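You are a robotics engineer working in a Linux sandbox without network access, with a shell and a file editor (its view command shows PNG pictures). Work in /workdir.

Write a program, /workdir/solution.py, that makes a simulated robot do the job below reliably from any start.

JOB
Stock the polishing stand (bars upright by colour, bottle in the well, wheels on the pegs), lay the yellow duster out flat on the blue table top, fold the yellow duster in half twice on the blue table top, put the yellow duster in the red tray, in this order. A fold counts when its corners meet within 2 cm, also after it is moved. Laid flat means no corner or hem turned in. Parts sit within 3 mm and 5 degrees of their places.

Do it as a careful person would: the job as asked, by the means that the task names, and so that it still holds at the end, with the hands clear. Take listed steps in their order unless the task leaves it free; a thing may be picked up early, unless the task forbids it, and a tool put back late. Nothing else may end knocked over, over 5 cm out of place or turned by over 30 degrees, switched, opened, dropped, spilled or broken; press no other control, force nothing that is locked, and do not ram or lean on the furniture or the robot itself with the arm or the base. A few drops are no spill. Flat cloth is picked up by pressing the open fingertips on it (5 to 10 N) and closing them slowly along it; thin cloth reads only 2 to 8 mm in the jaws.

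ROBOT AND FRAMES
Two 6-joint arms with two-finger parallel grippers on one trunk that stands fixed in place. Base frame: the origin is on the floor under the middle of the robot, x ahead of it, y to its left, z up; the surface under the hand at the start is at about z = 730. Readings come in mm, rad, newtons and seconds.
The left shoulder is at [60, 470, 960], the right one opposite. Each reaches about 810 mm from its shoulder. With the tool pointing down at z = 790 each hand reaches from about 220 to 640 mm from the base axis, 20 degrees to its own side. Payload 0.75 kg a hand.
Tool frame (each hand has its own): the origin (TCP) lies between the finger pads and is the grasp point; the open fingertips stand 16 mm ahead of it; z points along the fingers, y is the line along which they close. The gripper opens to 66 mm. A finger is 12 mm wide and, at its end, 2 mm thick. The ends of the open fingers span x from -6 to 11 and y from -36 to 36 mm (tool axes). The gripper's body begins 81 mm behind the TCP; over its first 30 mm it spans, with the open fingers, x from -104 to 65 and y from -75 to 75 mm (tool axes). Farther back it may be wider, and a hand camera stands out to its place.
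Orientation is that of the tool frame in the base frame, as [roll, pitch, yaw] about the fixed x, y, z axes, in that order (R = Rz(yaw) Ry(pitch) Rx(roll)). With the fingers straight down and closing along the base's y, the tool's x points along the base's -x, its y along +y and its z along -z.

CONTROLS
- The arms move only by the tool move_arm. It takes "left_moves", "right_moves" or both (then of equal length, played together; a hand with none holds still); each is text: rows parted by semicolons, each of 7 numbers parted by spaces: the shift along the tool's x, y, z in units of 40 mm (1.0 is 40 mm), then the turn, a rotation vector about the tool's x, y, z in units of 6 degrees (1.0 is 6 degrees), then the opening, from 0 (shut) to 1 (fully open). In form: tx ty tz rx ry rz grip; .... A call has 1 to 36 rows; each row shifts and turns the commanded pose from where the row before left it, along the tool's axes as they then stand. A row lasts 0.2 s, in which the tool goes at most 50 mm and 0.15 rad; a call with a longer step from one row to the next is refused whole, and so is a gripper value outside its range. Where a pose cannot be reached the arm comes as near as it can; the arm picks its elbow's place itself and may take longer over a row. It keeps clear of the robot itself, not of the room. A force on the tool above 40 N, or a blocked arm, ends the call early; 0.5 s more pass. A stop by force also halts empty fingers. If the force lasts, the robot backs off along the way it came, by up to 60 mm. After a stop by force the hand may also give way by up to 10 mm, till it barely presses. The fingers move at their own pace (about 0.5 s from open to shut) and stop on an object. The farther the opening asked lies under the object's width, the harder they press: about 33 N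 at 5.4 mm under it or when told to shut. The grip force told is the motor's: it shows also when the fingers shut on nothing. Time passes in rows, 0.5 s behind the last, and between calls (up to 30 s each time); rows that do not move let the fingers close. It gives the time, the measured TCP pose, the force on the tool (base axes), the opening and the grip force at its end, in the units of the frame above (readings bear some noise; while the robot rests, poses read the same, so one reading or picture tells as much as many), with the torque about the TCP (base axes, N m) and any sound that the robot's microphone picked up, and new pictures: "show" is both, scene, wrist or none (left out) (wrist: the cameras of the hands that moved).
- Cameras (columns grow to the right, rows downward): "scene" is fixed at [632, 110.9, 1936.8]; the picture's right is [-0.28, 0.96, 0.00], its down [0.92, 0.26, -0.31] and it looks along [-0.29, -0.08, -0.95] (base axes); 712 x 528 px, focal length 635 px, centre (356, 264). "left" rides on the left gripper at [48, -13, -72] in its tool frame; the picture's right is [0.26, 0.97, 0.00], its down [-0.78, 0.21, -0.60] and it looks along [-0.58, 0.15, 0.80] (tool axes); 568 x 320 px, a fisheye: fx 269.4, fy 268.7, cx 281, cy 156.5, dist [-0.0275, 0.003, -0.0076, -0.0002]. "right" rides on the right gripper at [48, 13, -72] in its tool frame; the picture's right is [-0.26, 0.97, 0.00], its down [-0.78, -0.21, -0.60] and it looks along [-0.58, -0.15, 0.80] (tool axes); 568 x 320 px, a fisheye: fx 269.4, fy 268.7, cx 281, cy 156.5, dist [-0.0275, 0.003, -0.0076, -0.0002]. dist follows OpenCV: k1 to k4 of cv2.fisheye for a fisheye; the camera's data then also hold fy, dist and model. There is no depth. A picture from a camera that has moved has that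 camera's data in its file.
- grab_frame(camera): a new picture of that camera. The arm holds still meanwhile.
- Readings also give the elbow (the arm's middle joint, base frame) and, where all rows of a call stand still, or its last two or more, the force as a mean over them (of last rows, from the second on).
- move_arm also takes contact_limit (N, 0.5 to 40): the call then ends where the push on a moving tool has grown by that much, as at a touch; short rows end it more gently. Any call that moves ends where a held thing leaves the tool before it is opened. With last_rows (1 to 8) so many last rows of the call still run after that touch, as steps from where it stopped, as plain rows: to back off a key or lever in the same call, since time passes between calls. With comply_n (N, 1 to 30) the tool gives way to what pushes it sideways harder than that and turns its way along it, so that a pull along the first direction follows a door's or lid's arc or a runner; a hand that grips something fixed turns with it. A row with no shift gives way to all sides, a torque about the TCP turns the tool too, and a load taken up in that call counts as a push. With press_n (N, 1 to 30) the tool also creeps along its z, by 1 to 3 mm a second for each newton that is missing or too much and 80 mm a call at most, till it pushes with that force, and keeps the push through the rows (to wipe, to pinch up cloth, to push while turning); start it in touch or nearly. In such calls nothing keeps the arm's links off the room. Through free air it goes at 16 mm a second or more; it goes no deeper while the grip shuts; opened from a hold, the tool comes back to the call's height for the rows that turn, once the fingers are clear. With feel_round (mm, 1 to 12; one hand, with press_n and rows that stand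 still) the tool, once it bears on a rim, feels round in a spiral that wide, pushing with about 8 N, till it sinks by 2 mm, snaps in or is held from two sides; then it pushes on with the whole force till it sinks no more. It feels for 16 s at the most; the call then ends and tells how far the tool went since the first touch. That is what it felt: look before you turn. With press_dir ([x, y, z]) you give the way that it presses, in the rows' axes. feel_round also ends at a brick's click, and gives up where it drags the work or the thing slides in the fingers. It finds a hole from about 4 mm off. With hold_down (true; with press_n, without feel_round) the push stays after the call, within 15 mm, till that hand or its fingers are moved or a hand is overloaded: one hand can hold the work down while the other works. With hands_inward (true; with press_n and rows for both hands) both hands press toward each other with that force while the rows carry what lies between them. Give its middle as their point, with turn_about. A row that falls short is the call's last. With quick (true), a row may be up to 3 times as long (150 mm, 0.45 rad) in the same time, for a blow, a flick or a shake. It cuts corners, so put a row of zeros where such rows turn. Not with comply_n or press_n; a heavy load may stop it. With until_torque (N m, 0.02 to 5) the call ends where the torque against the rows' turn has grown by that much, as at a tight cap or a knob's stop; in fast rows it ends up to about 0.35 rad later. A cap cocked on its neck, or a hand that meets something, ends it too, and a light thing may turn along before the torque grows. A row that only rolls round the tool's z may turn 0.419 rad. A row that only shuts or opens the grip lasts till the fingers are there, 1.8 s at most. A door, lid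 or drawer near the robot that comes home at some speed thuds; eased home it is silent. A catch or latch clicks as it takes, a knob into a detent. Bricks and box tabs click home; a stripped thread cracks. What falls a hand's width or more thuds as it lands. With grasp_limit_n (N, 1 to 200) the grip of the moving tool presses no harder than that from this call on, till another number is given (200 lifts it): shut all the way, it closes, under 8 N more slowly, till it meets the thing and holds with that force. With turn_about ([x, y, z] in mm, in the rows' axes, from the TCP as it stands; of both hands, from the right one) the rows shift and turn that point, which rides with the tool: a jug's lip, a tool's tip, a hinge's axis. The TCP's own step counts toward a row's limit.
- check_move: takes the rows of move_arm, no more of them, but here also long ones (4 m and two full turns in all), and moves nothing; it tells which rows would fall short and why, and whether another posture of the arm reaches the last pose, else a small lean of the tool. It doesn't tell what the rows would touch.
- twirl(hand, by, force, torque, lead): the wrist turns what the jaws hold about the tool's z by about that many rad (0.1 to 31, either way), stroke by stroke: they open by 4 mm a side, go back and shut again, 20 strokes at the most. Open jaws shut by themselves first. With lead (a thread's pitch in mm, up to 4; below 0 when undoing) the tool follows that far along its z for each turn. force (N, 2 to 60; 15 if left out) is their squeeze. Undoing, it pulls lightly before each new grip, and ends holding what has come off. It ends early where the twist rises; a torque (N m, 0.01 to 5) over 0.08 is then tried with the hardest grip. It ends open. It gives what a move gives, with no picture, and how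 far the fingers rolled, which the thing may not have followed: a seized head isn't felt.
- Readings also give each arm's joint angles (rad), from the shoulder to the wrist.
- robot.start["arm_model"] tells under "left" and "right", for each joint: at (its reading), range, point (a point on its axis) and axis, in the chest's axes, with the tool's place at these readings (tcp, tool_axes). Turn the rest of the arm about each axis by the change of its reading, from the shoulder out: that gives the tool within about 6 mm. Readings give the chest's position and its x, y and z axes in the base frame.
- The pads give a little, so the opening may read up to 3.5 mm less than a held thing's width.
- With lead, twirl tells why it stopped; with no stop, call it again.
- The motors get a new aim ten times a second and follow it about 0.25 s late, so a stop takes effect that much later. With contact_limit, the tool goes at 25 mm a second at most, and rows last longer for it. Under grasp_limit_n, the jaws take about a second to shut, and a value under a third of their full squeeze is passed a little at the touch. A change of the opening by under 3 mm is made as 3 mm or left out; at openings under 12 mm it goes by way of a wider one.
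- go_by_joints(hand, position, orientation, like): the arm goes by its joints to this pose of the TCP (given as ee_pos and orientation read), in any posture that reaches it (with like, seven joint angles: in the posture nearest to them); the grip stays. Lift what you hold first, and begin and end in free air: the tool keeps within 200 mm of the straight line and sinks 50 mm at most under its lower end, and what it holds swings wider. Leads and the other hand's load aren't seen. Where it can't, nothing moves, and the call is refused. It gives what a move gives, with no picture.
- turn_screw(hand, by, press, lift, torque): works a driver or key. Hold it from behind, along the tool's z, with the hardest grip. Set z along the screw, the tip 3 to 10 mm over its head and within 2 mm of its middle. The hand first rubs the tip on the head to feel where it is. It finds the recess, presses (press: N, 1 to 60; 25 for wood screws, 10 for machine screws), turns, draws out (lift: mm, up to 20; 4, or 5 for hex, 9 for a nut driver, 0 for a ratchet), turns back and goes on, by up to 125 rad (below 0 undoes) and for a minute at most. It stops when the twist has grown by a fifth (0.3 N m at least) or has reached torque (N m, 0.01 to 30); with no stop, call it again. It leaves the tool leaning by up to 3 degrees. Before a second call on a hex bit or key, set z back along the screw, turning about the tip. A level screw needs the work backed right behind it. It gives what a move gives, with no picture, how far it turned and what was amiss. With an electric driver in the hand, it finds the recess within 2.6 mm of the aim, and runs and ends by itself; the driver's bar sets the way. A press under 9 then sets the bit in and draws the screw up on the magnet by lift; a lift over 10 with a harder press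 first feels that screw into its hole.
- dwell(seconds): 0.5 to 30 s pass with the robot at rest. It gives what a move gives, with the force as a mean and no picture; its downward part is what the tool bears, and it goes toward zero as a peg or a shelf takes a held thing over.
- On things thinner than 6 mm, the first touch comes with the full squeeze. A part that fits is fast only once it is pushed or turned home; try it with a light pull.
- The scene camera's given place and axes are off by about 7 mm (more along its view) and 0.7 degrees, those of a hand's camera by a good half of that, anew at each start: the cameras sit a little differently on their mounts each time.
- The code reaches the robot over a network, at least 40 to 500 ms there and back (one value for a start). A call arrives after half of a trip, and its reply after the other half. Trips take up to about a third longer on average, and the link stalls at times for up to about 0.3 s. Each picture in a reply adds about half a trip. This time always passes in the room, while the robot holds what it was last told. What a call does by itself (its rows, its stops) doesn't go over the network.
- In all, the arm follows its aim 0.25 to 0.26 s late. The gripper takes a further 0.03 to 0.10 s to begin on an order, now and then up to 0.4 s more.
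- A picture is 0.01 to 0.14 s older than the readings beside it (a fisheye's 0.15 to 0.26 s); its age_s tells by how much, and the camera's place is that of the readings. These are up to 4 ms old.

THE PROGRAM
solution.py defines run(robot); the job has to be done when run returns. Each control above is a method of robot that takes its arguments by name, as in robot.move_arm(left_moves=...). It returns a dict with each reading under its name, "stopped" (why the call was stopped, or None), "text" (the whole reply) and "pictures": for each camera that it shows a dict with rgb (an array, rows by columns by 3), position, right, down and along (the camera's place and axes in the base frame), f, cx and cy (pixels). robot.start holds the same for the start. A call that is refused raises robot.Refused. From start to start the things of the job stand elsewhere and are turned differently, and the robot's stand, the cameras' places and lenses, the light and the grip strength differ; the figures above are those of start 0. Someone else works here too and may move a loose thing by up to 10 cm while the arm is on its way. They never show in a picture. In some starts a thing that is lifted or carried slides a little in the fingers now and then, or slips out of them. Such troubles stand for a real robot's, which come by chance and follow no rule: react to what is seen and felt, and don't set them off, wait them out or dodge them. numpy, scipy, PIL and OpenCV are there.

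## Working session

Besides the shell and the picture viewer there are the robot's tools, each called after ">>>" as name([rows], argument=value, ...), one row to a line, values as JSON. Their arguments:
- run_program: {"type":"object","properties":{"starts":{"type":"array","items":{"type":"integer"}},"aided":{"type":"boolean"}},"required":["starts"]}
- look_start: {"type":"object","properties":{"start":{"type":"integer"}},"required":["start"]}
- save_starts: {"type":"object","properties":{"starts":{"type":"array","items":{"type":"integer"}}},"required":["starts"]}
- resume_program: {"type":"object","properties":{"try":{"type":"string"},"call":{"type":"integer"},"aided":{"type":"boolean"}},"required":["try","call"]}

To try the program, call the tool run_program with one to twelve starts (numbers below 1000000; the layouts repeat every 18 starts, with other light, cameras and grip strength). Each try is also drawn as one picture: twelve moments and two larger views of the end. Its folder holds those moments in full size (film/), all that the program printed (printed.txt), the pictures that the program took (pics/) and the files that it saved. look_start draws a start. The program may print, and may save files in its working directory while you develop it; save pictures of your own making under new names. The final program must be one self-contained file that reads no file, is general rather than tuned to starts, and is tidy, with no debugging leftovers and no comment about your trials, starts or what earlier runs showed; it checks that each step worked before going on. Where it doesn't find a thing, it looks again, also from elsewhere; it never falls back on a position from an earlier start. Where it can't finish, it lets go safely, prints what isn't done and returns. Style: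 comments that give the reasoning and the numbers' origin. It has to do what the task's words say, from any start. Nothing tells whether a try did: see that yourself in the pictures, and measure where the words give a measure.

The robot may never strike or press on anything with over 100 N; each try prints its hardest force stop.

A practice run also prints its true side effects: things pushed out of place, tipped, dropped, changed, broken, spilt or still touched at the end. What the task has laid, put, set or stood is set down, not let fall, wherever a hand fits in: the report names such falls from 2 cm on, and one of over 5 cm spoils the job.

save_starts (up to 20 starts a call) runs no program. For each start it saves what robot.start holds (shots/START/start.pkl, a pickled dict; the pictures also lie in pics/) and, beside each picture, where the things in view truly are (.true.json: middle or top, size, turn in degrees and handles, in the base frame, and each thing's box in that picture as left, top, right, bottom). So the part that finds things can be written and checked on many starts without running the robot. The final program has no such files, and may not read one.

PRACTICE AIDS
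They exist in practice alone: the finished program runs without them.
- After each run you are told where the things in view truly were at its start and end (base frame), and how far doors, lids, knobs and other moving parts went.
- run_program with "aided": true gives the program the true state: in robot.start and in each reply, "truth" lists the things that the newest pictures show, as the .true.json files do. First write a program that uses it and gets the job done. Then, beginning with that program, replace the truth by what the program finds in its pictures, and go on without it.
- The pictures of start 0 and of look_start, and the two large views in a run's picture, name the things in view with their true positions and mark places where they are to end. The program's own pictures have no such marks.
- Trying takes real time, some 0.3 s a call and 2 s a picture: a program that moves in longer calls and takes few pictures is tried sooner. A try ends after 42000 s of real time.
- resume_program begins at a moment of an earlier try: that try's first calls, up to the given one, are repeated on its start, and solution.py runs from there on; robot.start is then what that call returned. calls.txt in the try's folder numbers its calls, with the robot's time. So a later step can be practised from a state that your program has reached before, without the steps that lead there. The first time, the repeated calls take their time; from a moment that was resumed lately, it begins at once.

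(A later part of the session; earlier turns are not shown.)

>>> resume_program(try="142_start89", call=359, aided=true)

```text
start 89: the program ran to its end; ended at 1240 s after 114 calls; force stops 0; side effects: none; picture: runs/147_start89/film.png
truly, at the start (base frame, mm): compound bar middle [407.0, -51.0, 766.0], turned -80.0 degrees; compound bar middle [421.0, -119.0, 766.0], turned -76.0 degrees; compound bar middle [377.0, 6.0, 766.0], turned -104.0 degrees; felt wheel middle [392.0, 130.0, 739.0], turned 67.0 degrees; felt wheel middle [311.0, -42.0, 739.0], turned -116.0 degrees; felt wheel middle [343.0, -187.0, 739.0], turned 129.0 degrees; polish bottle middle [435.0, -208.0, 770.0], turned -18.0 degrees; yellow duster middle [508.0, 230.0, 747.0], its own corners [[535.0, 212.0, 731.0], [530.0, 92.0, 731.0], [436.0, 222.0, 767.0], [556.0, 347.0, 731.0]], 30% lying open; blue table top top [492.0, 230.0, 730.0], turned 90.0 degrees; red tray top [450.0, 525.0, 734.0], turned 90.0 degrees; red tray middle [450.0, 525.0, 742.0], turned -90.0 degrees
truly, at the end (base frame, mm): compound bar middle [561.0, 9.0, 774.0], turned -90.0 degrees; compound bar middle [562.0, -51.0, 774.0], turned -90.0 degrees; compound bar middle [562.0, -112.0, 774.0], turned -89.0 degrees; felt wheel middle [500.0, -79.0, 747.0], turned 28.0 degrees; felt wheel middle [500.0, 4.0, 747.0], turned -77.0 degrees; felt wheel middle [500.0, -164.0, 747.0], turned 98.0 degrees; polish bottle middle [561.0, -180.0, 778.0], turned -14.0 degrees; yellow duster middle [457.0, 521.0, 741.0], its own corners [[401.0, 433.0, 740.0], [388.0, 472.0, 759.0], [375.0, 467.0, 735.0], [410.0, 439.0, 735.0]], 29% lying open; blue table top top [492.0, 230.0, 730.0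], turned 90.0 degrees; red tray top [450.0, 525.0, 734.0], turned 90.0 degrees; brown spares box left back ear middle [322.0, -645.0, 731.0], turned to 0.0 degrees (shut 90.0, open 0.0); brown spares box left lid wing middle [332.0, -535.0, 731.0], turned to 0.0 degrees (shut 90.0, open 0.0); brown spares box left side middle [322.0, -757.0, 731.0], turned to 0.0 degrees (shut 90.0, open 0.0); brown spares box back wall middle [428.0, -645.0, 731.0], turned to -0.0 degrees (shut 90.0, open 0.0); brown spares box lid middle [428.0, -538.0, 731.0], turned to 0.0 degrees (shut 90.0, open 0.0); brown spares box middle [428.0, -757.0, 731.0], turned 0.0 degrees
truly, parts that move: brown spares box left back ear turns from 90 (shut) to 0 (open) degrees: 0 at the start, 0 to 0 on the way, 0 at the end; brown spares box left lid wing turns from 90 (shut) to 0 (open) degrees: 0 at the start, 0 to 0 on the way, 0 at the end; brown spares box left side turns from 90 (shut) to 0 (open) degrees: 0 at the start, 0 to 0 on the way, 0 at the end; brown spares box back wall turns from 90 (shut) to 0 (open) degrees: -0 at the start, -0 to -0 on the way, -0 at the end; brown spares box lid turns from 90 (shut) to 0 (open) degrees: 0 at the start, 0 to 0 on the way, 0 at the end
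```

```bash
cd /workdir && cat $(ls -d runs/* | tail -1)/out.txt | grep -v -E 'swivel|gaps|scoop|SLIDE|CHECK|pressed|tugged' | sed -E 's/ [0-9]+s [0-9]+w\]//; s/, /,/g' | cut -c1-260 | tail -14; grep -E 'DOING|LOST|pinched|pressed|SPREAD' runs/142_start82/out.txt | tail -22 | sed -E 's/ [0-9]+s [0-9]+w\]//; s/, /,/g' | cut -c1-170
```

```text
[394 down CLOTH [[438,381,2],[432,372,21],[447,84,6],[437,86,1]] top 43.00 open 0.48
[399 = f1 [[62,153,2],[57,144,21],[68,-145,5],[62,-141,1]] top 21 GAP [(22,10),(8,7)] [149. 298.] short 7 fill 0.991 0 None
[414 = turned [[148,-59,2],[139,-53,21],[-149,-66,6],[-144,-60,1]] top 21 GAP [(22,10),(9,7)] [298. 143.] short 10 fill 0.997 2 None
[423 pinched both 3.20 3.20
[423 apart 112.67 102.43
[423 HANDS TIGHT 9.89
[426 hung CLOTH [[502,85,1],[563,79,8],[488,70,1],[453,105,1]] top 139.00 open 0.15
[428 down CLOTH [[460,91,1],[438,77,33],[419,66,2],[419,114,1]] top 46.00 open 0.26
[433 = f2 [[86,-46,1],[57,-61,31],[42,-72,1],[43,-24,1]] top 31 GAP [51 51] [166. 148.] short 34 fill 0.988 0 None
[451 FEEL (-18,-18) 10.8 (6,6) 5.8 (12,12) 9.5 (18,18) 6.9 (26,26) 9.3 (40,40) 10.3 (60,60) 11.8 (40,6) 7.6 (40,12) 7.4 (40,20) 9.8 (6,40) 8.8 (12,40) 6.9 (20,40) 7.5 (40,40) 11.0 (-18,-18) 13.2
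[455 = felt [[89,-45,1],[55,-58,19],[42,-72,1],[42,-24,1]] top 25 GAP [55 55] [167. 149.] short 33 fill 0.992 0 None
[463 = faced [[-52,-90,1],[-64,-54,21],[-79,-44,1],[-31,-45,1]] top 26 GAP [53 53] [150. 160.] short 32 fill 1.022 -3 None
[468 held 2.20
[473 = tray [[-62,-82,10],[-70,-42,29],[-84,-45,5],[-52,-77,5]] top 29 GAP [46 45] [151. 160.] short 31 fill 0.987 6 None
[684 pinched left [ 4.3 -4.1  3.7] [-0.8  2.3  8.9] 3.00
[690 SPREAD? CLOTH [[258,-10,11],[443,51,1],[587,243,5],[470,48,1]] top 17.00 open 0.42
[690 DOING TTTTTTTT!T!T!T!T!T!T!T!T!T!T!T!T!T!T!T!T!T!TWTTTTTTTTTTTTTTTTTTTT
[694 pressed left [577.1 207.6 737.8] [ 4.5 -1.7  7.8] [-6.6  4.1  9.7] heading 24.39 lean 36.00
[695 pinched left [ 6.3 -3.7  8.1] [-3.5  1.9  9.7] 4.20
[701 SPREAD? CLOTH [[440,11,1],[415,86,4],[603,243,6],[448,72,1]] top 27.00 open 0.36
[701 DOING TTTTTTTT!T!T!T!T!T!T!T!T!T!T!T!T!T!T!T!T!T!TWTTTTTTTTTTTTTTTTTTTTT
[705 pressed left [583.9 223.7 736.5] [ 5.  -1.3  6.4] [-5.3  2.6  7.8] heading 3.95 lean 30.00
[706 pinched left [ 6.5 -3.7  6.7] [-5.5  3.9  8.9] 3.00
[712 SPREAD? CLOTH [[332,-3,10],[422,71,14],[595,240,3],[438,72,11]] top 22.00 open 0.31
[712 DOING TTTTTTTT!T!T!T!T!T!T!T!T!T!T!T!T!T!T!T!T!T!TWTTTTTTTTTTTTTTTTTTTTTT
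[716 pressed left [342.1  39.  732.9] [ 0.7 -0.7  2.9] [-4.   6.4 10.1] heading 43.50 lean 0.00
[717 pinched left [ 1.8 -2.2  3.2] [-1.1  2.1  7.6] 3.00
[723 SPREAD? CLOTH [[516,287,1],[504,143,13],[432,-68,8],[490,159,12]] top 31.00 open 0.33
[723 DOING TTTTTTTT!T!T!T!T!T!T!T!T!T!T!T!T!T!T!T!T!T!TWTTTTTTTTTTTTTTTTTTTTTTT
[727 pressed left [454.  -50.3 735.3] [ 2.5 -4.   5.2] [-9.3  9.7  8.3] heading 89.76 lean 24.00
[728 pinched left [ 6.3 -5.4  4.9] [ 1.7 -0.5 11.8] 2.30
[734 SPREAD? CLOTH [[335,-6,9],[454,51,9],[603,242,1],[480,48,1]] top 25.00 open 0.37
[734 DOING TTTTTTTT!T!T!T!T!T!T!T!T!T!T!T!T!T!T!T!T!T!TWTTTTTTTTTTTTTTTTTTTTTTTT
[738 pressed left [589.6 208.  736.9] [ 5.5 -1.6  6.9] [-6.7  4.7  9.2] heading 19.78 lean 36.00
[739 pinched left [ 7.1 -4.2  7.3] [-5.   2.8  8. ] 3.80
[745 SPREAD? CLOTH [[354,4,6],[391,81,24],[608,222,1],[406,91,24]] top 26.00 open 0.32
```

```bash
cd /workdir/dev && cat > t87.py <<'E'
from off import *
import sys
for f in sys.argv[1:]:
    run,ns=f.split(':')
    for n in ns.split(','):
        d=pickle.load(open('/workdir/runs/%s/v%s.pkl'%(run,n),'rb')); t=[t for t in d['truth'] if t['name']=='yellow duster'][0]
        print(run,n,[(np.round(Pose(p,R)(PINCH)-(0,0,730)).tolist(),np.round(Rotation.from_matrix(R@DOWN).as_euler('ZXY',degrees=True)).tolist(),w) for p,R,w in d['hands'].values()],t['top_z']-730)
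E
python3 t87.py 147_start89:392,394,426,428 146_start89:426,428; cd ..; python3 dev/raw.py 3 1 147_start89:414,426,428,433 >/dev/null; cat dev/tv.py | head -30
```

```text
147_start89 392 [([515.0, 364.0, 129.0], [-90.0, -0.0, 0.0], 2.2), ([513.0, 90.0, 130.0], [90.0, -27.0, -29.0], 2.0)] 140.0
147_start89 394 [([323.0, 369.0, 30.0], [-90.0, 0.0, -0.0], 2.2), ([326.0, 90.0, 25.0], [90.0, -7.0, -13.0], 2.0)] 43.0
147_start89 426 [([515.0, 189.0, 127.0], [89.0, 0.0, 6.0], 3.2), ([512.0, 77.0, 128.0], [89.0, -14.0, -34.0], 2.9)] 139.0
147_start89 428 [([322.0, 194.0, 33.0], [89.0, -1.0, 6.0], 3.2), ([325.0, 79.0, 29.0], [89.0, -0.0, -35.0], 2.9)] 46.0
146_start89 426 [([236.0, 192.0, 137.0], [88.0, -0.0, 6.0], 3.4), ([235.0, 73.0, 129.0], [88.0, 1.0, -35.0], 2.3)] 150.0
146_start89 428 [([396.0, 192.0, 19.0], [89.0, 0.0, 6.0], 3.4), ([399.0, 74.0, 22.0], [89.0, 1.0, -33.0], 2.3)] 34.0
"""python3 dev/tv.py cols res x0,x1 half_y run:nums ... : top views centred on the cloth, true corners marked"""
import sys,re,os; sys.path.insert(0,'/workdir/dev')
from off import *
def topview(v,res,hx,hy,h=2,centre=None):
    t=[t for t in v.truth or [] if t['name']=='yellow duster']
    c=np.array(t[0]['own_corners']) if t else None
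    m=cloth_in(v).frame()[0] if centre is None else centre
    xs=np.arange(-hx,hx,res)+m[0]; ys=np.arange(-hy,hy,res)+m[1]
    P=np.stack([*np.meshgrid(xs,ys,indexing='ij'),np.full((len(xs),len(ys)),730.+h)],-1)
    px=v.project(P).astype(np.float32)
    im=cv2.remap(v.rgb.astype(np.uint8),px[...,0],px[...,1],cv2.INTER_CUBIC)
    if t and not os.environ.get('NOMARK'):
        for k,p in enumerate(c):
            q=v.lift(v.project(np.array(p)),h); u=(int((q[1]-ys[0])/res),int((q[0]-xs[0])/res))
            cv2.circle(im,u,2,(255,0,255),-1); cv2.putText(im,'%d:%d'%(k,p[2]-730),(u[0]+4,u[1]-3),0,.35,(255,0,255),1)
    return im
if __name__=='__main__':
    ims=[];labels=[]; res=float(sys.argv[2]); hx,hy=map(float,sys.argv[3].split(','))
    for a in sys.argv[4:]:
        run,nums=a.split(':')
        for d in sorted(glob.glob('/workdir/runs/%s'%run) or glob.glob('/workdir/runs/%s*'%run)):
            have=[int(f.split('/v')[-1][:-4]) for f in glob.glob(d+'/v*.pkl')]
            if nums.startswith('tag='):
                ns=[int(l[1:].split()[0]) for l in open(d+'/out.txt') if re.search(r'\] (= )?(%s)\b'%nums[4:].replace(',','|'),l)]
                ns=sorted(set(max(h for h in have if h<=n) for n in ns))
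            else: ns=sorted(have) if nums=='all' else [int(n) for n in nums.split(',')]
            for n in ns:
                v=load(d+'/v%03d.pkl'%n)
                if v.name!='scene': continue
                labels.append(d.split('start')[-1]+' %d'%n); ims.append(topview(v,res,hx,hy))
```

```bash
cd /workdir && for d in runs/140* runs/142_start7[247] runs/142_start97; do ns=$(grep -E '\] (held|hung|down) CLOTH' $d/out.txt | grep -A2 held | grep -v '^--' | head -3 | sed -E 's/^\[([0-9]+).*/\1/' | paste -sd,); (cd dev; python3 t87.py ${d#runs/}:$ns | sed 's/\.0//g; s/, /,/g'); done; python3 dev/tv.py 4 0.7 130,110 147_start89:414,426,428,433
```

```text
140_start64 298 [([408,183,4],[93,-1,6],3.9),([419,69,5],[93,-1,-35],4.8)] 22
140_start64 300 [([502,178,143],[89,1,6],3.9),([498,59,146],[91,-9,-33],3.3)] 159
140_start64 302 [([325,184,33],[90,-1,6],3.9),([325,63,22],[90,-1,-35],3.3)] 46
142_start72 354 [([410,182,2],[94,-1,7],4.6),([416,70,8],[94,-1,-35],4.3)] 25
142_start72 356 [([507,185,142],[90,1,5],4.3),([507,57,141],[90,-9,-33],4)] 156
142_start72 358 [([324,181,35],[90,-1,6],4.3),([322,62,31],[90,-1,-34],4)] 49
142_start74 441 [([408,198,1],[95,-1,7],4),([421,89,8],[96,-1,-35],4)] 27
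142_start74 443 [([506,200,143],[89,1,6],3.8),([503,80,140],[89,-14,-34],3.6)] 157
142_start74 445 [([325,195,35],[90,-1,6],3.8),([325,75,33],[90,-1,-34],3.6)] 48
142_start77 319 [([409,136,0],[94,-1,7],5.1),([420,26,6],[93,-1,-35],4.4)] 20
142_start77 321 [([504,137,142],[90,1,6],2),([502,18,142],[90,1,-33],4.1)] 157
142_start77 323 [([327,139,34],[89,-1,6],2),([327,22,34],[90,-0,-34],4.1)] 48
142_start97 353 [([407,187,2],[94,-0,7],5.9),([417,76,8],[94,-1,-35],4)] 26
142_start97 355 [([504,186,138],[90,1,5],5.3),([498,65,142],[90,-10,-33],4)] 154
142_start97 357 [([324,188,38],[89,-1,6],5.3),([327,66,26],[90,-1,-34],4)] 51
```

View /workdir/v/a.png

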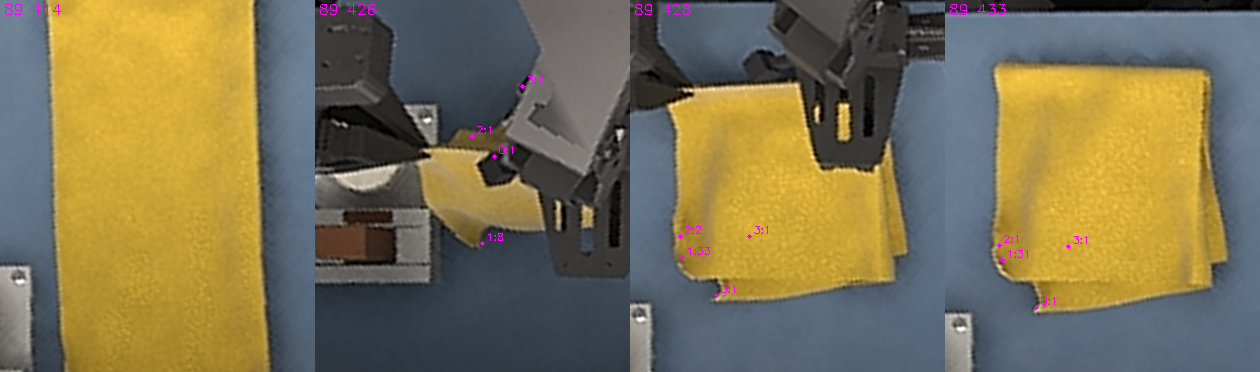

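```bash
cd /workdir && python3 - <<'E'
s=open('src/80_fold.py').read()
s=s.replace('[(88, 104), (56, 77), (25, 47), (3, 26), (0, 25)]','[(95, 111), (61, 81), (28, 48), (3, 22), (0, 20)]')
s=s.replace('[at(here, 150), at(start, 150), at(start, 131)]','[at(here, 160), at(start, 160), at(start, 142)]')
s=s.replace('K["span"], together=True)','K["span"], together=K["drag"] * across)').replace('SPINE_SPAN, together=True)','SPINE_SPAN, together=np.zeros(2))').replace('K = dict(','K = dict(drag=4.0, ')
open('src/80_fold.py','w').write(s)
s=open('src/60_hands.py').read()
s=s.replace('together=False','together=None').replace('if together:','if together is not None:')
s=s.replace('''            widths = closing(span, 5)
            if self.hold_still({arm: widths for arm in self.arms}, len(widths), grasp_limit_n=200):
''','''            widths = np.r_[[span] * 4 * int(together.any()), closing(span, 5)]
            if self.hold_still({arm: widths for arm in self.arms}, len(widths), np.r_[together, 0], grasp_limit_n=200):
''')
open('src/60_hands.py','w').write(s)
s=open('src/10_arm.py').read()
s=s.replace('def hold_still(self, openings, rows=1, **options)','def hold_still(self, openings, rows=1, drift=np.zeros(3), **options)').replace('[(np.zeros(3), np.zeros(3), width, arm.side)','[(drift, np.zeros(3), width, arm.side)')
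open('src/10_arm.py','w').write(s)
s=open('dev/folds.py').read()
s+='''
def ch(w, c, **k):
    K.update(k, spy=False); w.fold_first(c); c = rel(w, 'f1'); w.swivel(c); c = rel(w, 'turned'); K['spy'] = True; w.fold_second(c); return rel(w, 'f2')
'''
open('dev/folds.py','w').write(s)
E
sed -i 's/^        self.lead = K\["way"\] \* X/        if K["spy"]: peek(self, "held")  # dbg\n&/' src/80_fold.py
./b.sh main_k5; echo "tug(w,c,0,20); c=rel(w,'s'); ch(w,c,way=-1,insetF=17)" > dev/queue.txt; sed -i "s/CHECKPOINT|pressed|resumed|= start/CHECKPOINT|pressed|resumed|= start|swivel|gaps|scoop|SLIDE|tugged/" dev/o.sh
```

```text
(no output)
```

>>> resume_program(try="142_start89", call=359, aided=true)

```text
start 89: the program ran to its end; ended at 1121 s after 73 calls; force stops 0; side effects: none; picture: runs/148_start89/film.png
truly, at the start (base frame, mm): compound bar middle [407.0, -51.0, 766.0], turned -80.0 degrees; compound bar middle [421.0, -119.0, 766.0], turned -76.0 degrees; compound bar middle [377.0, 6.0, 766.0], turned -104.0 degrees; felt wheel middle [392.0, 130.0, 739.0], turned 67.0 degrees; felt wheel middle [311.0, -42.0, 739.0], turned -116.0 degrees; felt wheel middle [343.0, -187.0, 739.0], turned 129.0 degrees; polish bottle middle [435.0, -208.0, 770.0], turned -18.0 degrees; yellow duster middle [508.0, 230.0, 747.0], its own corners [[535.0, 212.0, 731.0], [530.0, 92.0, 731.0], [436.0, 222.0, 767.0], [556.0, 347.0, 731.0]], 30% lying open; blue table top top [492.0, 230.0, 730.0], turned 90.0 degrees; red tray top [450.0, 525.0, 734.0], turned 90.0 degrees; red tray middle [450.0, 525.0, 742.0], turned -90.0 degrees
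truly, at the end (base frame, mm): compound bar middle [561.0, 9.0, 774.0], turned -90.0 degrees; compound bar middle [562.0, -51.0, 774.0], turned -90.0 degrees; compound bar middle [562.0, -112.0, 774.0], turned -89.0 degrees; felt wheel middle [500.0, -79.0, 747.0], turned 28.0 degrees; felt wheel middle [500.0, 4.0, 747.0], turned -77.0 degrees; felt wheel middle [500.0, -164.0, 747.0], turned 98.0 degrees; polish bottle middle [561.0, -180.0, 778.0], turned -14.0 degrees; yellow duster middle [375.0, 145.0, 736.0], its own corners [[469.0, 103.0, 731.0], [430.0, 70.0, 747.0], [412.0, 47.0, 731.0], [429.0, 137.0, 731.0]], 31% lying open; blue table top top [492.0, 230.0, 730.0], turned 90.0 degrees; red tray top [450.0, 525.0, 734.0], turned 90.0 degrees; brown spares box left back ear middle [322.0, -645.0, 731.0], turned to 0.0 degrees (shut 90.0, open 0.0); brown spares box left lid wing middle [332.0, -535.0, 731.0], turned to 0.0 degrees (shut 90.0, open 0.0); brown spares box left side middle [322.0, -757.0, 731.0], turned to 0.0 degrees (shut 90.0, open 0.0); brown spares box back wall middle [428.0, -645.0, 731.0], turned to -0.0 degrees (shut 90.0, open 0.0); brown spares box lid middle [428.0, -538.0, 731.0], turned to 0.0 degrees (shut 90.0, open 0.0); brown spares box middle [428.0, -757.0, 731.0], turned 0.0 degrees
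truly, parts that move: brown spares box left back ear turns from 90 (shut) to 0 (open) degrees: 0 at the start, 0 to 0 on the way, 0 at the end; brown spares box left lid wing turns from 90 (shut) to 0 (open) degrees: 0 at the start, 0 to 0 on the way, 0 at the end; brown spares box left side turns from 90 (shut) to 0 (open) degrees: 0 at the start, 0 to 0 on the way, 0 at the end; brown spares box back wall turns from 90 (shut) to 0 (open) degrees: -0 at the start, -0 to -0 on the way, -0 at the end; brown spares box lid turns from 90 (shut) to 0 (open) degrees: 0 at the start, 0 to 0 on the way, 0 at the end
```

```bash
cd /workdir && dev/o.sh
```

```text
07:36
runs/148_start89
[359 JOB tug(w,c,0,20); c=rel(w,'s'); ch(w,c,way=-1,insetF=17)
[380 = s [[-150,152,1],[131,144,19],[144,-143,1],[-150,-142,2]] top 19 GAP [] [295. 295.] short 11 fill 0.997 0 None
[389 pinched both 2.30 2.70
[397 = f1 [[64,154,2],[60,144,20],[69,-145,6],[66,-142,2]] top 20 GAP [(21,11),(6,4)] [149. 299.] short 7 fill 0.993 1 None
[412 = turned [[149,-60,2],[140,-57,20],[-148,-66,6],[-144,-63,1]] top 20 GAP [(21,10),(7,5)] [299. 143.] short 9 fill 0.996 3 None
[421 TEXT right hand out of reach,approached as far as the arm can: row 10 (row 10: joint 2 at its end (1 is at the shoulder); short by 6.0 mm and 0.0 rad)
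[421 pinched both 11.50 11.70
[421 apart 116.17 109.71
[422 held [[554,103,6],[541,111,21],[295,83,7],[298,83,2]] top 21.00
[425 hung [[483,92,1],[539,77,5],[490,47,25],[448,133,1]] top 150.00
[427 down [[464,99,4],[447,81,27],[414,47,1],[429,136,1]] top 41.00
[432 = f2 [[95,-23,1],[58,-58,17],[42,-82,1],[54,9,1]] top 29 GAP [92 92] [167. 160.] short 63 fill 0.961 -3 None
```

```bash
cd /workdir/dev && python3 t87.py 148_start89:422,425,427 | sed 's/\.0//g; s/, /,/g'; grep pressed ../runs/148_start89/out.txt | tail -2; grep pressed ../runs/140_start64/out.txt | sed -n 3,4p; cd ..; NOMARK=1 python3 dev/tv.py 4 0.7 160,110 148_start89:412,422 140_start64:298 142_start72:354
```

```text
148_start89 422 [([409,224,3],[93,-2,7],11.5),([421,115,7],[92,-1,-35],11.7)] 21
148_start89 425 [([514,191,136],[88,0,6],3.2),([513,73,134],[88,-14,-34],2.2)] 150
148_start89 427 [([324,197,28],[88,-1,6],3.2),([327,78,24],[89,0,-35],2.2)] 41
[416 1078s 178w] pressed left [409.6 192.8 733.1] [ 3.8 -1.9  3. ] [-2.1  2.8  9.9] heading 93.07 lean 6.00
[420 1089s 208w] pressed right [417.2  84.4 737. ] [1.4 5.1 6.9] [-5.6 -7.6  8.2] heading 93.07 lean 34.00
[292 701s 62w] pressed left [407.7 183.1 733.5] [ 0.5 -2.5  3.5] [-2.5  1.5  9.5] heading 93.37 lean 6.00
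[296 711s 93w] pressed right [416.9  67.2 734.5] [2.2 3.6 4.5] [-6.7 -7.   9.9] heading 93.37 lean 34.00
```

View /workdir/v/a.png

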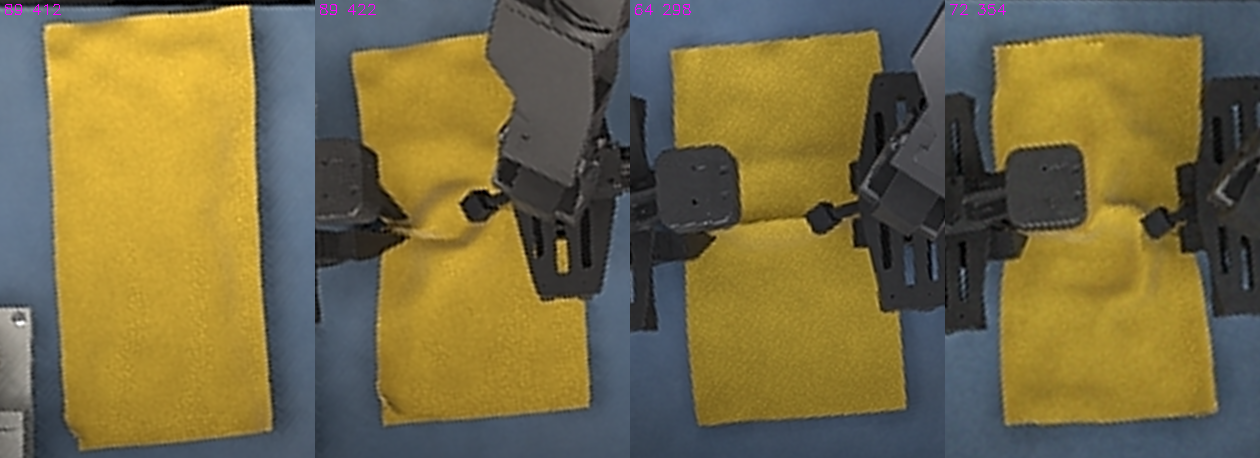

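```bash
cd /workdir/dev && cat > t88.py <<'E'
"""second pinch: where the fingers pressed relative to the true centre line, and the draw-in"""
from off import *
import re,sys
def corners(d,n):
    p=pickle.load(open(d+'/v%03d.pkl'%n,'rb')); t=[t for t in p['truth'] if t['name']=='yellow duster'][0]; return np.array(t['own_corners']),p,t
for run in sys.argv[1:]:
  for d in sorted(glob.glob('/workdir/runs/%s_*'%run)):
    P={}
    for l in open(d+'/out.txt'):
        if not l.startswith('['): continue
        n=int(l[1:].split()[0])
        if '= swivel' in l or '= turned' in l or '= start' in l: n0=n
        m=re.search(r'pressed (\w+) \[([^\]]*)\] \[([^\]]*)\]',l)
        if m: P[m[1]]=np.array(m[2].split(),float)
        if 'held CLOTH' in l:
            a,_,_=corners(d,n0); b,p,t=corners(d,n); cl=cloth_in(load(d+'/v%03d.pkl'%n0)); m,ah,sz=cl.frame(); B=np.c_[ah,left_of(ah)]
            o=sorted(range(4),key=lambda k:(a[k,0]>m[0],a[k,2])); mid=a[:,:2].mean(0)
            print(d[-11:],'press L',np.r_[(P['left'][:2]-m)@B,P['left'][2]-730].round(),'R',np.r_[(P['right'][:2]-m)@B,P['right'][2]-730].round(),'O',((mid-m)@B).round(),'| held',[((Pose(q,R)(PINCH)[:2]-m)@B).round().tolist() for q,R,w in p['hands'].values()],[w for q,R,w in p['hands'].values()],'draw Ni No Fi Fo',((b-a)[o,:2]@ah).round(),'top',t['top_z']-730)
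E
python3 t88.py 139 140 141 142 148 | sed -E 's/\. +/ /g; s/\.\]/]/g; s/\[ +/[/g; s/\.0//g; s/, /,/g'
```

```text
139_start64 press L [0 64 3] R [3 -53 5] O [0 -65] | held [[0,64],[4,-52]] [6,4.2] draw Ni No Fi Fo [23 23 -14 -15] top 23
140_start64 press L [0 61 4] R [2 -55 4] O [1 -65] | held [[1,62],[5,-53]] [3.9,4.8] draw Ni No Fi Fo [22 21 -13 -15] top 22
141_start64 press L [5 63 4] R [3 -54 5] O [1 -65] | held [[5,61],[5,-52]] [9,10.2] draw Ni No Fi Fo [29 29 -20 -21] top 26
142_start72 press L [4 62 2] R [4 -54 8] O [2 -62] | held [[6,60],[5,-52]] [4.6,4.3] draw Ni No Fi Fo [19 19 -14 -12] top 25
142_start72 press L [2 61 2] R [6 -54 8] O [0 -62] | held [[3,61],[8,-52]] [3.6,5.6] draw Ni No Fi Fo [19 17 -15 -14] top 27
142_start73 press L [4 61 3] R [8 -52 6] O [-2 -72] | held [[5,59],[9,-50]] [3.6,10.9] draw Ni No Fi Fo [25 23 -15 -15] top 27
142_start73 press L [5 63 3] R [3 -54 6] O [-8 -68] | held [[7,62],[5,-53]] [3.4,3.9] draw Ni No Fi Fo [23 26 -14 -19] top 26
142_start74 press L [3 60 1] R [4 -54 7] O [8 -58] | held [[2,59],[6,-51]] [4,4] draw Ni No Fi Fo [22 19 -10 -13] top 27
142_start74 press L [1 62 1] R [6 -55 7] O [0 -61] | held [[1,60],[8,-53]] [3.2,9] draw Ni No Fi Fo [22 25 -14 -15] top 23
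142_start77 press L [2 60 0] R [4 -54 6] O [-3 -67] | held [[1,57],[5,-53]] [5.1,4.4] draw Ni No Fi Fo [20 21 -8 -13] top 20
142_start84 press L [-1 59 0] R [3 -53 7] O [5 -64] | held [[1,58],[4,-52]] [3.4,3.9] draw Ni No Fi Fo [23 38 -14 -16] top 24
142_start89 press L [4 59 3] R [7 -52 7] O [-2 -59] | held [[6,56],[8,-51]] [4.1,9] draw Ni No Fi Fo [21 25 -16 -18] top 25
142_start97 press L [1 61 2] R [5 -54 8] O [2 -68] | held [[3,59],[6,-52]] [5.9,4] draw Ni No Fi Fo [27 30 -10 -13] top 26
142_start97 press L [2 60 2] R [2 -56 8] O [-1 -64] | held [[4,59],[3,-55]] [2.6,4.3] draw Ni No Fi Fo [22 21 -16 -33] top 25
142_start97 press L [6 61 2] R [7 -55 8] O [1 -62] | held [[7,58],[8,-54]] [5,3.3] draw Ni No Fi Fo [19 18 -23 -24] top 26
148_start89 press L [2 59 3] R [4 -50 7] O [-1 -62] | held [[3,89],[9,-20]] [11.5,11.7] draw Ni No Fi Fo [29 30 -8 -11] top 21
```

```bash
cd /workdir/dev && cat > t89.py <<'E'
import re,glob,numpy as np
np.set_printoptions(precision=1,suppress=True,linewidth=200)
R=[]
for f in glob.glob('/workdir/runs/142_*/out.txt')+glob.glob('/workdir/runs/124_*/out.txt'):
    for l in open(f):
        m=re.search(r'pressed (\w+) \[([^\]]*)\] \[([^\]]*)\] \[([^\]]*)\] heading (\S+) lean (\S+)',l)
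        if m:
            p,d,F=(np.array(m[k].split(),float) for k in (2,3,4)); s=np.array([60,470 if m[1]=='left' else -470]); r=np.linalg.norm(p[:2]-s); u=(p[:2]-s)/r; v=np.array([-u[1],u[0]])
            R.append([m[1]=='left',r,float(m[6]),d[:2]@u,d[:2]@v,d[2],F[:2]@u,F[:2]@v,F[2]])
R=np.array(R)
for a in (1,0):
  for lo,hi in ((200,400),(400,480),(480,560),(560,620),(620,720)):
    k=(R[:,0]==a)&(R[:,1]>lo)&(R[:,1]<=hi)
    if k.sum()>3: print(a,lo,k.sum(),np.median(R[k,2:],0),R[k,3:6].std(0))
E
python3 t89.py
```

```text
1 200 126 [ 0.   1.3 -0.1  2.2 -3.4  0.1 11.5] [1.2 0.7 1.8]
1 400 241 [ 0.   1.9 -0.2  2.  -4.4 -0.  10.8] [1.5 0.7 1.8]
1 480 272 [ 0.   2.5 -0.1  2.5 -6.1  0.  10.2] [ 5.1 25.5 28.3]
1 560 186 [ 6.   3.1  0.2  2.9 -8.6  0.1  9.2] [10.5 30.9 31.6]
1 620 66 [ 24.    4.4  -0.1   4.4 -10.   -0.2   8.9] [1.1 1.  2. ]
0 400 31 [ 0.   2.6 -0.1  2.6 -5.4 -0.4 10.9] [1.3 1.2 2.4]
0 480 106 [ 0.   2.9 -0.2  3.1 -6.8  0.1  9.8] [1.4 0.9 2.7]
0 560 97 [12.   3.8 -0.1  3.3 -9.4  0.1  9.2] [1.5 1.  1.8]
0 620 129 [30.   4.5 -0.   5.2 -9.8  0.2  8.5] [0.9 1.1 2. ]
```

```bash
cd /workdir && python3 - <<'E'
s=open('src/80_fold.py').read()
s=s.replace('together=K["drag"] * across','together=True').replace('together=np.zeros(2)','together=True').replace('drag=4.0','drag=0.6')
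open('src/80_fold.py','w').write(s)
s=open('src/60_hands.py').read()
s=s.replace('together=None','together=False').replace('if together is not None:','if together:')
s=s.replace('''                self.touch(arm, pose, span, PRESS)
            else''','''                self.touch(arm, pose.moved(-skid(arm, pose.p)), span, PRESS)
            else''')
s=s.replace('''            widths = np.r_[[span] * 4 * int(together.any()), closing(span, 5)]
            if self.hold_still({arm: widths for arm in self.arms}, len(widths), np.r_[together, 0], grasp_limit_n=200):
''','''            # Meanwhile they draw apart a little, or the ridge between them would come out crooked.
            rows = {arm: [(side * K["drag"] * rot_z(facing)[:, 0], np.zeros(3), width, arm.side) for width in closing(span, 5)]
                    for arm, side in zip(self.arms, (1, -1))}
            if self.send(rows, {"grasp_limit_n": 200}):
''')
s=s.replace('''def heading_of(pose):''','''def skid(arm, point):
    """How far a hand slides outward as it presses there and its soft joints give: 5 mm at a reach of 650."""
    out = (point - arm.shoulder) * (1, 1, 0) / 650
    return 5.5 * out * norm(out)


def heading_of(pose):''')
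open('src/60_hands.py','w').write(s)
s=open('src/10_arm.py').read()
s=s.replace('rows=1, drift=np.zeros(3), **options)','rows=1, **options)').replace('[(drift, np.zeros(3), width, arm.side)','[(np.zeros(3), np.zeros(3), width, arm.side)')
open('src/10_arm.py','w').write(s)
s=open('dev/folds.py').read()
s=s.replace("    w.look(); cloth_truth(w, tag)\n","    if K.get('wrist'): w.look(w.left); w.look(w.right)\n    w.look(); cloth_truth(w, tag); note('jaws', w.left.width, w.right.width)\n")
open('dev/folds.py','w').write(s)
E
./b.sh main_k5; echo "tug(w,c,0,20); c=rel(w,'s'); ch(w,c,way=-1,insetF=18,inset=12,span=44,wrist=True,t1=0)" > dev/queue.txt
```

```text
(no output)
```

>>> resume_program(try="142_start89", call=359, aided=true)

```text
start 89: the program ran to its end; ended at 996 s after 30 calls; force stops 0; side effects: duster is still touched; picture: runs/149_start89/film.png
truly, at the start (base frame, mm): compound bar middle [407.0, -51.0, 766.0], turned -80.0 degrees; compound bar middle [421.0, -119.0, 766.0], turned -76.0 degrees; compound bar middle [377.0, 6.0, 766.0], turned -104.0 degrees; felt wheel middle [392.0, 130.0, 739.0], turned 67.0 degrees; felt wheel middle [311.0, -42.0, 739.0], turned -116.0 degrees; felt wheel middle [343.0, -187.0, 739.0], turned 129.0 degrees; polish bottle middle [435.0, -208.0, 770.0], turned -18.0 degrees; yellow duster middle [508.0, 230.0, 747.0], its own corners [[535.0, 212.0, 731.0], [530.0, 92.0, 731.0], [436.0, 222.0, 767.0], [556.0, 347.0, 731.0]], 30% lying open; blue table top top [492.0, 230.0, 730.0], turned 90.0 degrees; red tray top [450.0, 525.0, 734.0], turned 90.0 degrees; red tray middle [450.0, 525.0, 742.0], turned -90.0 degrees
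truly, at the end (base frame, mm): compound bar middle [561.0, 9.0, 774.0], turned -90.0 degrees; compound bar middle [562.0, -51.0, 774.0], turned -90.0 degrees; compound bar middle [562.0, -112.0, 774.0], turned -89.0 degrees; felt wheel middle [500.0, -79.0, 747.0], turned 28.0 degrees; felt wheel middle [500.0, 4.0, 747.0], turned -77.0 degrees; felt wheel middle [500.0, -164.0, 747.0], turned 98.0 degrees; polish bottle middle [561.0, -180.0, 778.0], turned -14.0 degrees; yellow duster middle [405.0, 223.0, 732.0], its own corners [[285.0, 386.0, 731.0], [532.0, 357.0, 749.0], [541.0, 68.0, 731.0], [251.0, 93.0, 732.0]], 94% lying open; blue table top top [492.0, 230.0, 730.0], turned 90.0 degrees; red tray top [450.0, 525.0, 734.0], turned 90.0 degrees; red tray middle [450.0, 525.0, 742.0], turned -90.0 degrees
truly, parts that move: brown spares box left back ear turns from 90 (shut) to 0 (open) degrees: 0 at the start, 0 to 0 on the way, 0 at the end; brown spares box left lid wing turns from 90 (shut) to 0 (open) degrees: 0 at the start, 0 to 0 on the way, 0 at the end; brown spares box left side turns from 90 (shut) to 0 (open) degrees: 0 at the start, 0 to 0 on the way, 0 at the end; brown spares box back wall turns from 90 (shut) to 0 (open) degrees: -0 at the start, -0 to -0 on the way, -0 at the end; brown spares box lid turns from 90 (shut) to 0 (open) degrees: 0 at the start, 0 to 0 on the way, 0 at the end
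```

```bash
cd /workdir && dev/o.sh; (cd dev; python3 t88.py 149); ls runs/149_start89/v4[123]*
```

```text
07:39
runs/149_start89
[359 JOB tug(w,c,0,20); c=rel(w,'s'); ch(w,c,way=-1,insetF=18,inset=12,span=44,wrist=True,t1=0)
[380 = s [[-150,152,1],[131,144,19],[144,-144,1],[-150,-142,2]] top 19 GAP [] [294. 295.] short 11 fill 0.996 0 None
[389 pinched both 2.20 0.00
[389 Traceback (most recent call last):
  File "solution.py",line 2733,in run
    exec(job,globals(),dict(w=w,c=cloth))
    ~~~~^^^^^^^^^^^^^^^^^^^^^^^^^^^^^^^^^^^^
  File "<string>",line 1,in <module>
  File "solution.py",line 2728,in ch
                            ~~~~~~~~~~~~^^^
  File "solution.py",line 2420,in fold_first
    apart = self.pinch_both(*pair[1:],SPINE_SPAN,together=True) + K["t1"] + np.clip(0.7 * (SIDE - width),0,6)
            ~~~~~~~~~~~~~~~^^^^^^^^^^^^^^^^^^^^^^^^^^^^^^^^^^^^^^
  File "solution.py",line 1992,in pinch_both
    self.check_hold(*self.arms)
    ~~~~~~~~~~~~~~~^^^^^^^^^^^^
  File "solution.py",line 1932,in check_hold
    raise Lost
<run_path>.Lost
ls: cannot access 'runs/149_start89/v4[123]*': No such file or directory
```

```bash
cd /workdir && sed -i 's/centre + side \* (width \/ 2 - 8) \* across/centre + (side * (width \/ 2 - 13) + 2) * across/' src/80_fold.py && ./b.sh main_k5; echo "tug(w,c,0,20); c=rel(w,'s'); ch(w,c,way=-1,insetF=20,inset=12,span=44,wrist=True,t1=0)" > dev/queue.txt
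```

```text
(no output)
```

>>> resume_program(try="142_start89", call=359, aided=true)

```text
start 89: the program ran to its end; ended at 1134 s after 79 calls; force stops 0; side effects: none; picture: runs/150_start89/film.png
truly, at the start (base frame, mm): compound bar middle [407.0, -51.0, 766.0], turned -80.0 degrees; compound bar middle [421.0, -119.0, 766.0], turned -76.0 degrees; compound bar middle [377.0, 6.0, 766.0], turned -104.0 degrees; felt wheel middle [392.0, 130.0, 739.0], turned 67.0 degrees; felt wheel middle [311.0, -42.0, 739.0], turned -116.0 degrees; felt wheel middle [343.0, -187.0, 739.0], turned 129.0 degrees; polish bottle middle [435.0, -208.0, 770.0], turned -18.0 degrees; yellow duster middle [508.0, 230.0, 747.0], its own corners [[535.0, 212.0, 731.0], [530.0, 92.0, 731.0], [436.0, 222.0, 767.0], [556.0, 347.0, 731.0]], 30% lying open; blue table top top [492.0, 230.0, 730.0], turned 90.0 degrees; red tray top [450.0, 525.0, 734.0], turned 90.0 degrees; red tray middle [450.0, 525.0, 742.0], turned -90.0 degrees
truly, at the end (base frame, mm): compound bar middle [561.0, 9.0, 774.0], turned -90.0 degrees; compound bar middle [562.0, -51.0, 774.0], turned -90.0 degrees; compound bar middle [562.0, -112.0, 774.0], turned -89.0 degrees; felt wheel middle [500.0, -79.0, 747.0], turned 28.0 degrees; felt wheel middle [500.0, 4.0, 747.0], turned -77.0 degrees; felt wheel middle [500.0, -164.0, 747.0], turned 98.0 degrees; polish bottle middle [561.0, -180.0, 778.0], turned -14.0 degrees; yellow duster middle [378.0, 145.0, 740.0], its own corners [[478.0, 107.0, 731.0], [435.0, 67.0, 743.0], [416.0, 51.0, 731.0], [410.0, 112.0, 731.0]], 30% lying open; blue table top top [492.0, 230.0, 730.0], turned 90.0 degrees; red tray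 top [450.0, 525.0, 734.0], turned 90.0 degrees; brown spares box left back ear middle [322.0, -645.0, 731.0], turned to 0.0 degrees (shut 90.0, open 0.0); brown spares box left lid wing middle [332.0, -535.0, 731.0], turned to 0.0 degrees (shut 90.0, open 0.0); brown spares box left side middle [322.0, -757.0, 731.0], turned to 0.0 degrees (shut 90.0, open 0.0); brown spares box back wall middle [428.0, -645.0, 731.0], turned to -0.0 degrees (shut 90.0, open 0.0); brown spares box lid middle [428.0, -538.0, 731.0], turned to 0.0 degrees (shut 90.0, open 0.0); brown spares box middle [428.0, -757.0, 731.0], turned 0.0 degrees
truly, parts that move: brown spares box left back ear turns from 90 (shut) to 0 (open) degrees: 0 at the start, 0 to 0 on the way, 0 at the end; brown spares box left lid wing turns from 90 (shut) to 0 (open) degrees: 0 at the start, 0 to 0 on the way, 0 at the end; brown spares box left side turns from 90 (shut) to 0 (open) degrees: 0 at the start, 0 to 0 on the way, 0 at the end; brown spares box back wall turns from 90 (shut) to 0 (open) degrees: -0 at the start, -0 to -0 on the way, -0 at the end; brown spares box lid turns from 90 (shut) to 0 (open) degrees: 0 at the start, 0 to 0 on the way, 0 at the end
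```

```bash
cd /workdir && dev/o.sh; (cd dev; python3 t88.py 150); ls runs/150_start89/v4[123]*
```

```text
07:45
runs/150_start89
[359 JOB tug(w,c,0,20); c=rel(w,'s'); ch(w,c,way=-1,insetF=20,inset=12,span=44,wrist=True,t1=0)
[380 = s [[-151,152,1],[131,144,19],[144,-143,1],[-149,-142,2]] top 19 GAP [] [295. 295.] short 11 fill 0.997 0 None
[389 pinched both 2.20 4.70
[397 = f1 [[62,155,2],[59,144,21],[68,-145,5],[65,-141,1]] top 21 GAP [(22,11),(6,5)] [149. 300.] short 9 fill 0.992 1 None
[412 = turned [[150,-58,2],[138,-57,20],[-148,-67,6],[-144,-64,1]] top 20 GAP [(22,12),(7,5)] [299. 144.] short 12 fill 0.996 3 None
[421 pinched both 4.70 4.10
[421 apart 112.32 111.46
[424 held [[551,79,2],[536,83,21],[293,53,4],[297,56,1]] top 26.00
[424 jaws 4.70 4.10
[429 hung [[502,97,1],[540,69,15],[506,56,15],[463,104,1]] top 151.00
[429 jaws 4.30 2.20
[433 down [[476,115,1],[452,80,11],[426,57,1],[415,116,1]] top 42.00
[433 jaws 4.30 2.20
[438 = f2 [[98,-20,1],[57,-62,13],[39,-79,1],[30,-18,1]] top 31 GAP [84 84] [173. 157.] short 68 fill 0.928 -2 None
150_start89 press L [-1. 61.  3.] R [  2. -53.   7.] O [ -1. -61.] | held [[-1.0, 60.0], [1.0, -52.0]] [4.7, 4.1] draw Ni No Fi Fo [ 25.  25. -14. -17.] top 26.0
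runs/150_start89/v412.pkl
runs/150_start89/v422.pkl
runs/150_start89/v423.pkl
runs/150_start89/v424.pkl
runs/150_start89/v427.pkl
runs/150_start89/v428.pkl
runs/150_start89/v429.pkl
runs/150_start89/v431.pkl
runs/150_start89/v432.pkl
runs/150_start89/v433.pkl
runs/150_start89/v438.pkl
```

```bash
cd /workdir && python3 dev/raw.py 2 1.1 150_start89:422,423,427,428
```

```text
(no output)
```

View /workdir/v/a.png

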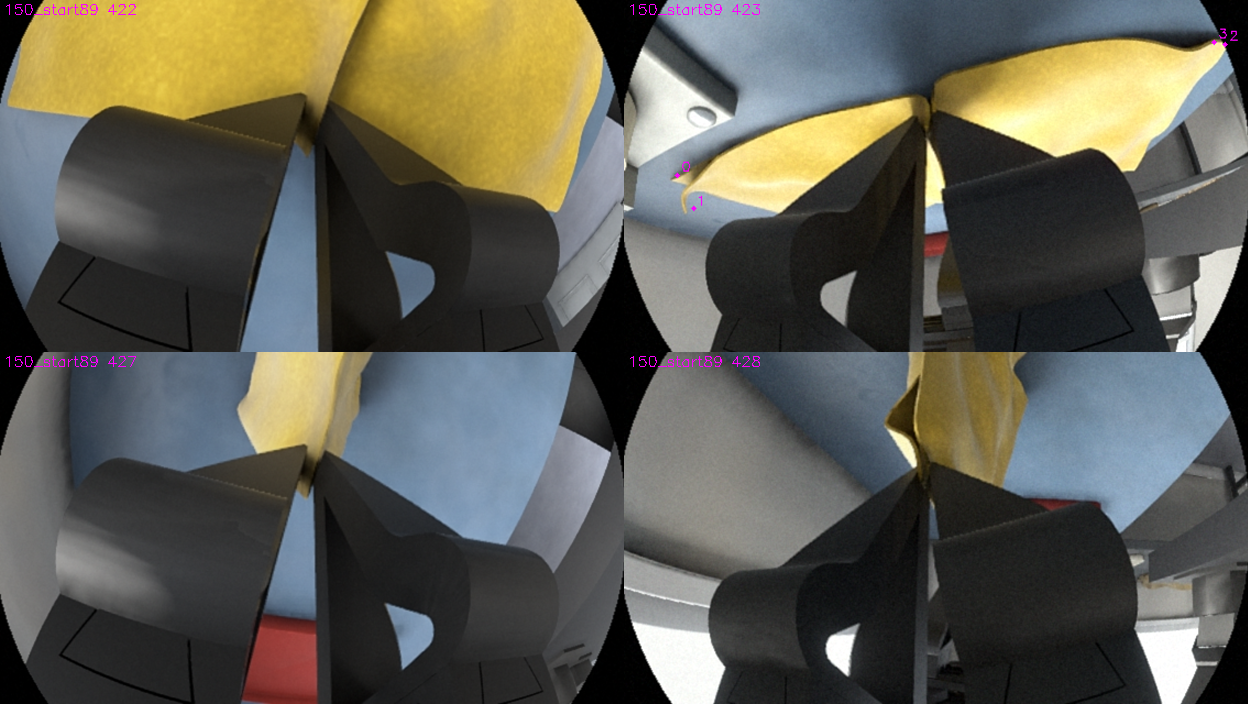

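```bash
cd /workdir && python3 - <<'E'
s=open('src/80_fold.py').read()
s=s.replace('K["span"], together=True)','K["span"], together=True, shut=K["shut"])').replace('K = dict(','K = dict(shut=5.0, ').replace('inset=10, insetF=15','inset=12, insetF=20').replace('t1=4','t1=0')
open('src/80_fold.py','w').write(s)
s=open('src/60_hands.py').read()
s=s.replace('together=False)','together=False, shut=0.0)').replace('for width in closing(span, 5)]','for width in closing(span, 5).clip(shut)]').replace('self.hold_still({arm: 0 for arm in self.arms}, 2)','self.hold_still({arm: shut for arm in self.arms}, 2)')
open('src/60_hands.py','w').write(s)
E
./b.sh main_k5; echo "tug(w,c,0,20); c=rel(w,'s'); ch(w,c,way=-1,wrist=True)" > dev/queue.txt
```

```text
(no output)
```

>>> resume_program(try="142_start89", call=359, aided=true)

```text
start 89: the program ran to its end; ended at 1129 s after 79 calls; force stops 0; side effects: none; picture: runs/151_start89/film.png
truly, at the start (base frame, mm): compound bar middle [407.0, -51.0, 766.0], turned -80.0 degrees; compound bar middle [421.0, -119.0, 766.0], turned -76.0 degrees; compound bar middle [377.0, 6.0, 766.0], turned -104.0 degrees; felt wheel middle [392.0, 130.0, 739.0], turned 67.0 degrees; felt wheel middle [311.0, -42.0, 739.0], turned -116.0 degrees; felt wheel middle [343.0, -187.0, 739.0], turned 129.0 degrees; polish bottle middle [435.0, -208.0, 770.0], turned -18.0 degrees; yellow duster middle [508.0, 230.0, 747.0], its own corners [[535.0, 212.0, 731.0], [530.0, 92.0, 731.0], [436.0, 222.0, 767.0], [556.0, 347.0, 731.0]], 30% lying open; blue table top top [492.0, 230.0, 730.0], turned 90.0 degrees; red tray top [450.0, 525.0, 734.0], turned 90.0 degrees; red tray middle [450.0, 525.0, 742.0], turned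 -90.0 degrees
truly, at the end (base frame, mm): compound bar middle [561.0, 9.0, 774.0], turned -90.0 degrees; compound bar middle [562.0, -51.0, 774.0], turned -90.0 degrees; compound bar middle [562.0, -112.0, 774.0], turned -89.0 degrees; felt wheel middle [500.0, -79.0, 747.0], turned 28.0 degrees; felt wheel middle [500.0, 4.0, 747.0], turned -77.0 degrees; felt wheel middle [500.0, -164.0, 747.0], turned 98.0 degrees; polish bottle middle [561.0, -180.0, 778.0], turned -14.0 degrees; yellow duster middle [396.0, 177.0, 740.0], its own corners [[496.0, 156.0, 734.0], [484.0, 152.0, 748.0], [396.0, 170.0, 732.0], [399.0, 170.0, 731.0]], 26% lying open; blue table top top [492.0, 230.0, 730.0], turned 90.0 degrees; red tray top [450.0, 525.0, 734.0], turned 90.0 degrees; brown spares box left back ear middle [322.0, -645.0, 731.0], turned to 0.0 degrees (shut 90.0, open 0.0); brown spares box left lid wing middle [332.0, -535.0, 731.0], turned to 0.0 degrees (shut 90.0, open 0.0); brown spares box left side middle [322.0, -757.0, 731.0], turned to 0.0 degrees (shut 90.0, open 0.0); brown spares box back wall middle [428.0, -645.0, 731.0], turned to -0.0 degrees (shut 90.0, open 0.0); brown spares box lid middle [428.0, -538.0, 731.0], turned to 0.0 degrees (shut 90.0, open 0.0); brown spares box middle [428.0, -757.0, 731.0], turned 0.0 degrees
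truly, parts that move: brown spares box left back ear turns from 90 (shut) to 0 (open) degrees: 0 at the start, 0 to 0 on the way, 0 at the end; brown spares box left lid wing turns from 90 (shut) to 0 (open) degrees: 0 at the start, 0 to 0 on the way, 0 at the end; brown spares box left side turns from 90 (shut) to 0 (open) degrees: 0 at the start, 0 to 0 on the way, 0 at the end; brown spares box back wall turns from 90 (shut) to 0 (open) degrees: -0 at the start, -0 to -0 on the way, -0 at the end; brown spares box lid turns from 90 (shut) to 0 (open) degrees: 0 at the start, 0 to 0 on the way, 0 at the end
```

```bash
cd /workdir && dev/o.sh | tail -11; (cd dev; python3 t88.py 151; python3 t87.py 151_start89:424,429,433); python3 dev/raw.py 2 0.9 151_start89:423,428,432,438
```

```text
[397 = f1 [[65,154,3],[60,143,21],[69,-145,7],[67,-142,1]] top 21 GAP [(22,12),(7,4)] [149. 299.] short 5 fill 0.993 2 None
[412 = turned [[150,-62,3],[138,-57,21],[-148,-67,7],[-144,-66,1]] top 21 GAP [(22,13),(7,4)] [299. 145.] short 7 fill 0.996 3 None
[421 pinched both 5.40 4.50
[421 apart 113.47 115.07
[424 held [[550,78,4],[537,86,21],[283,60,6],[287,61,1]] top 21.00
[424 jaws 5.40 4.50
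[429 hung [[514,166,1],[507,160,14],[414,171,3],[416,170,1]] top 148.00
[429 jaws 5.20 4.70
[433 down [[495,156,3],[484,152,18],[396,170,3],[399,170,1]] top 38.00
[433 jaws 5.20 4.70
[438 = f2 [[73,-68,4],[61,-64,18],[-2,-1,2],[0,-2,1]] top 24 GAP [101 101] [146. 152.] short 16 fill 0.973 34 None
151_start89 press L [-2. 62.  3.] R [  1. -53.   7.] O [ -1. -63.] | held [[-1.0, 62.0], [1.0, -53.0]] [5.4, 4.5] draw Ni No Fi Fo [ 16.  16. -14. -15.] top 21.0
151_start89 424 [([406.0, 196.0, 2.0], [93.0, -1.0, 6.0], 5.4), ([415.0, 81.0, 7.0], [93.0, -0.0, -36.0], 4.5)] 21.0
151_start89 429 [([514.0, 189.0, 137.0], [88.0, 0.0, 6.0], 5.2), ([511.0, 77.0, 140.0], [88.0, -17.0, -34.0], 4.7)] 148.0
151_start89 433 [([324.0, 195.0, 27.0], [88.0, -1.0, 6.0], 5.2), ([327.0, 77.0, 19.0], [89.0, 1.0, -34.0], 4.7)] 38.0
```

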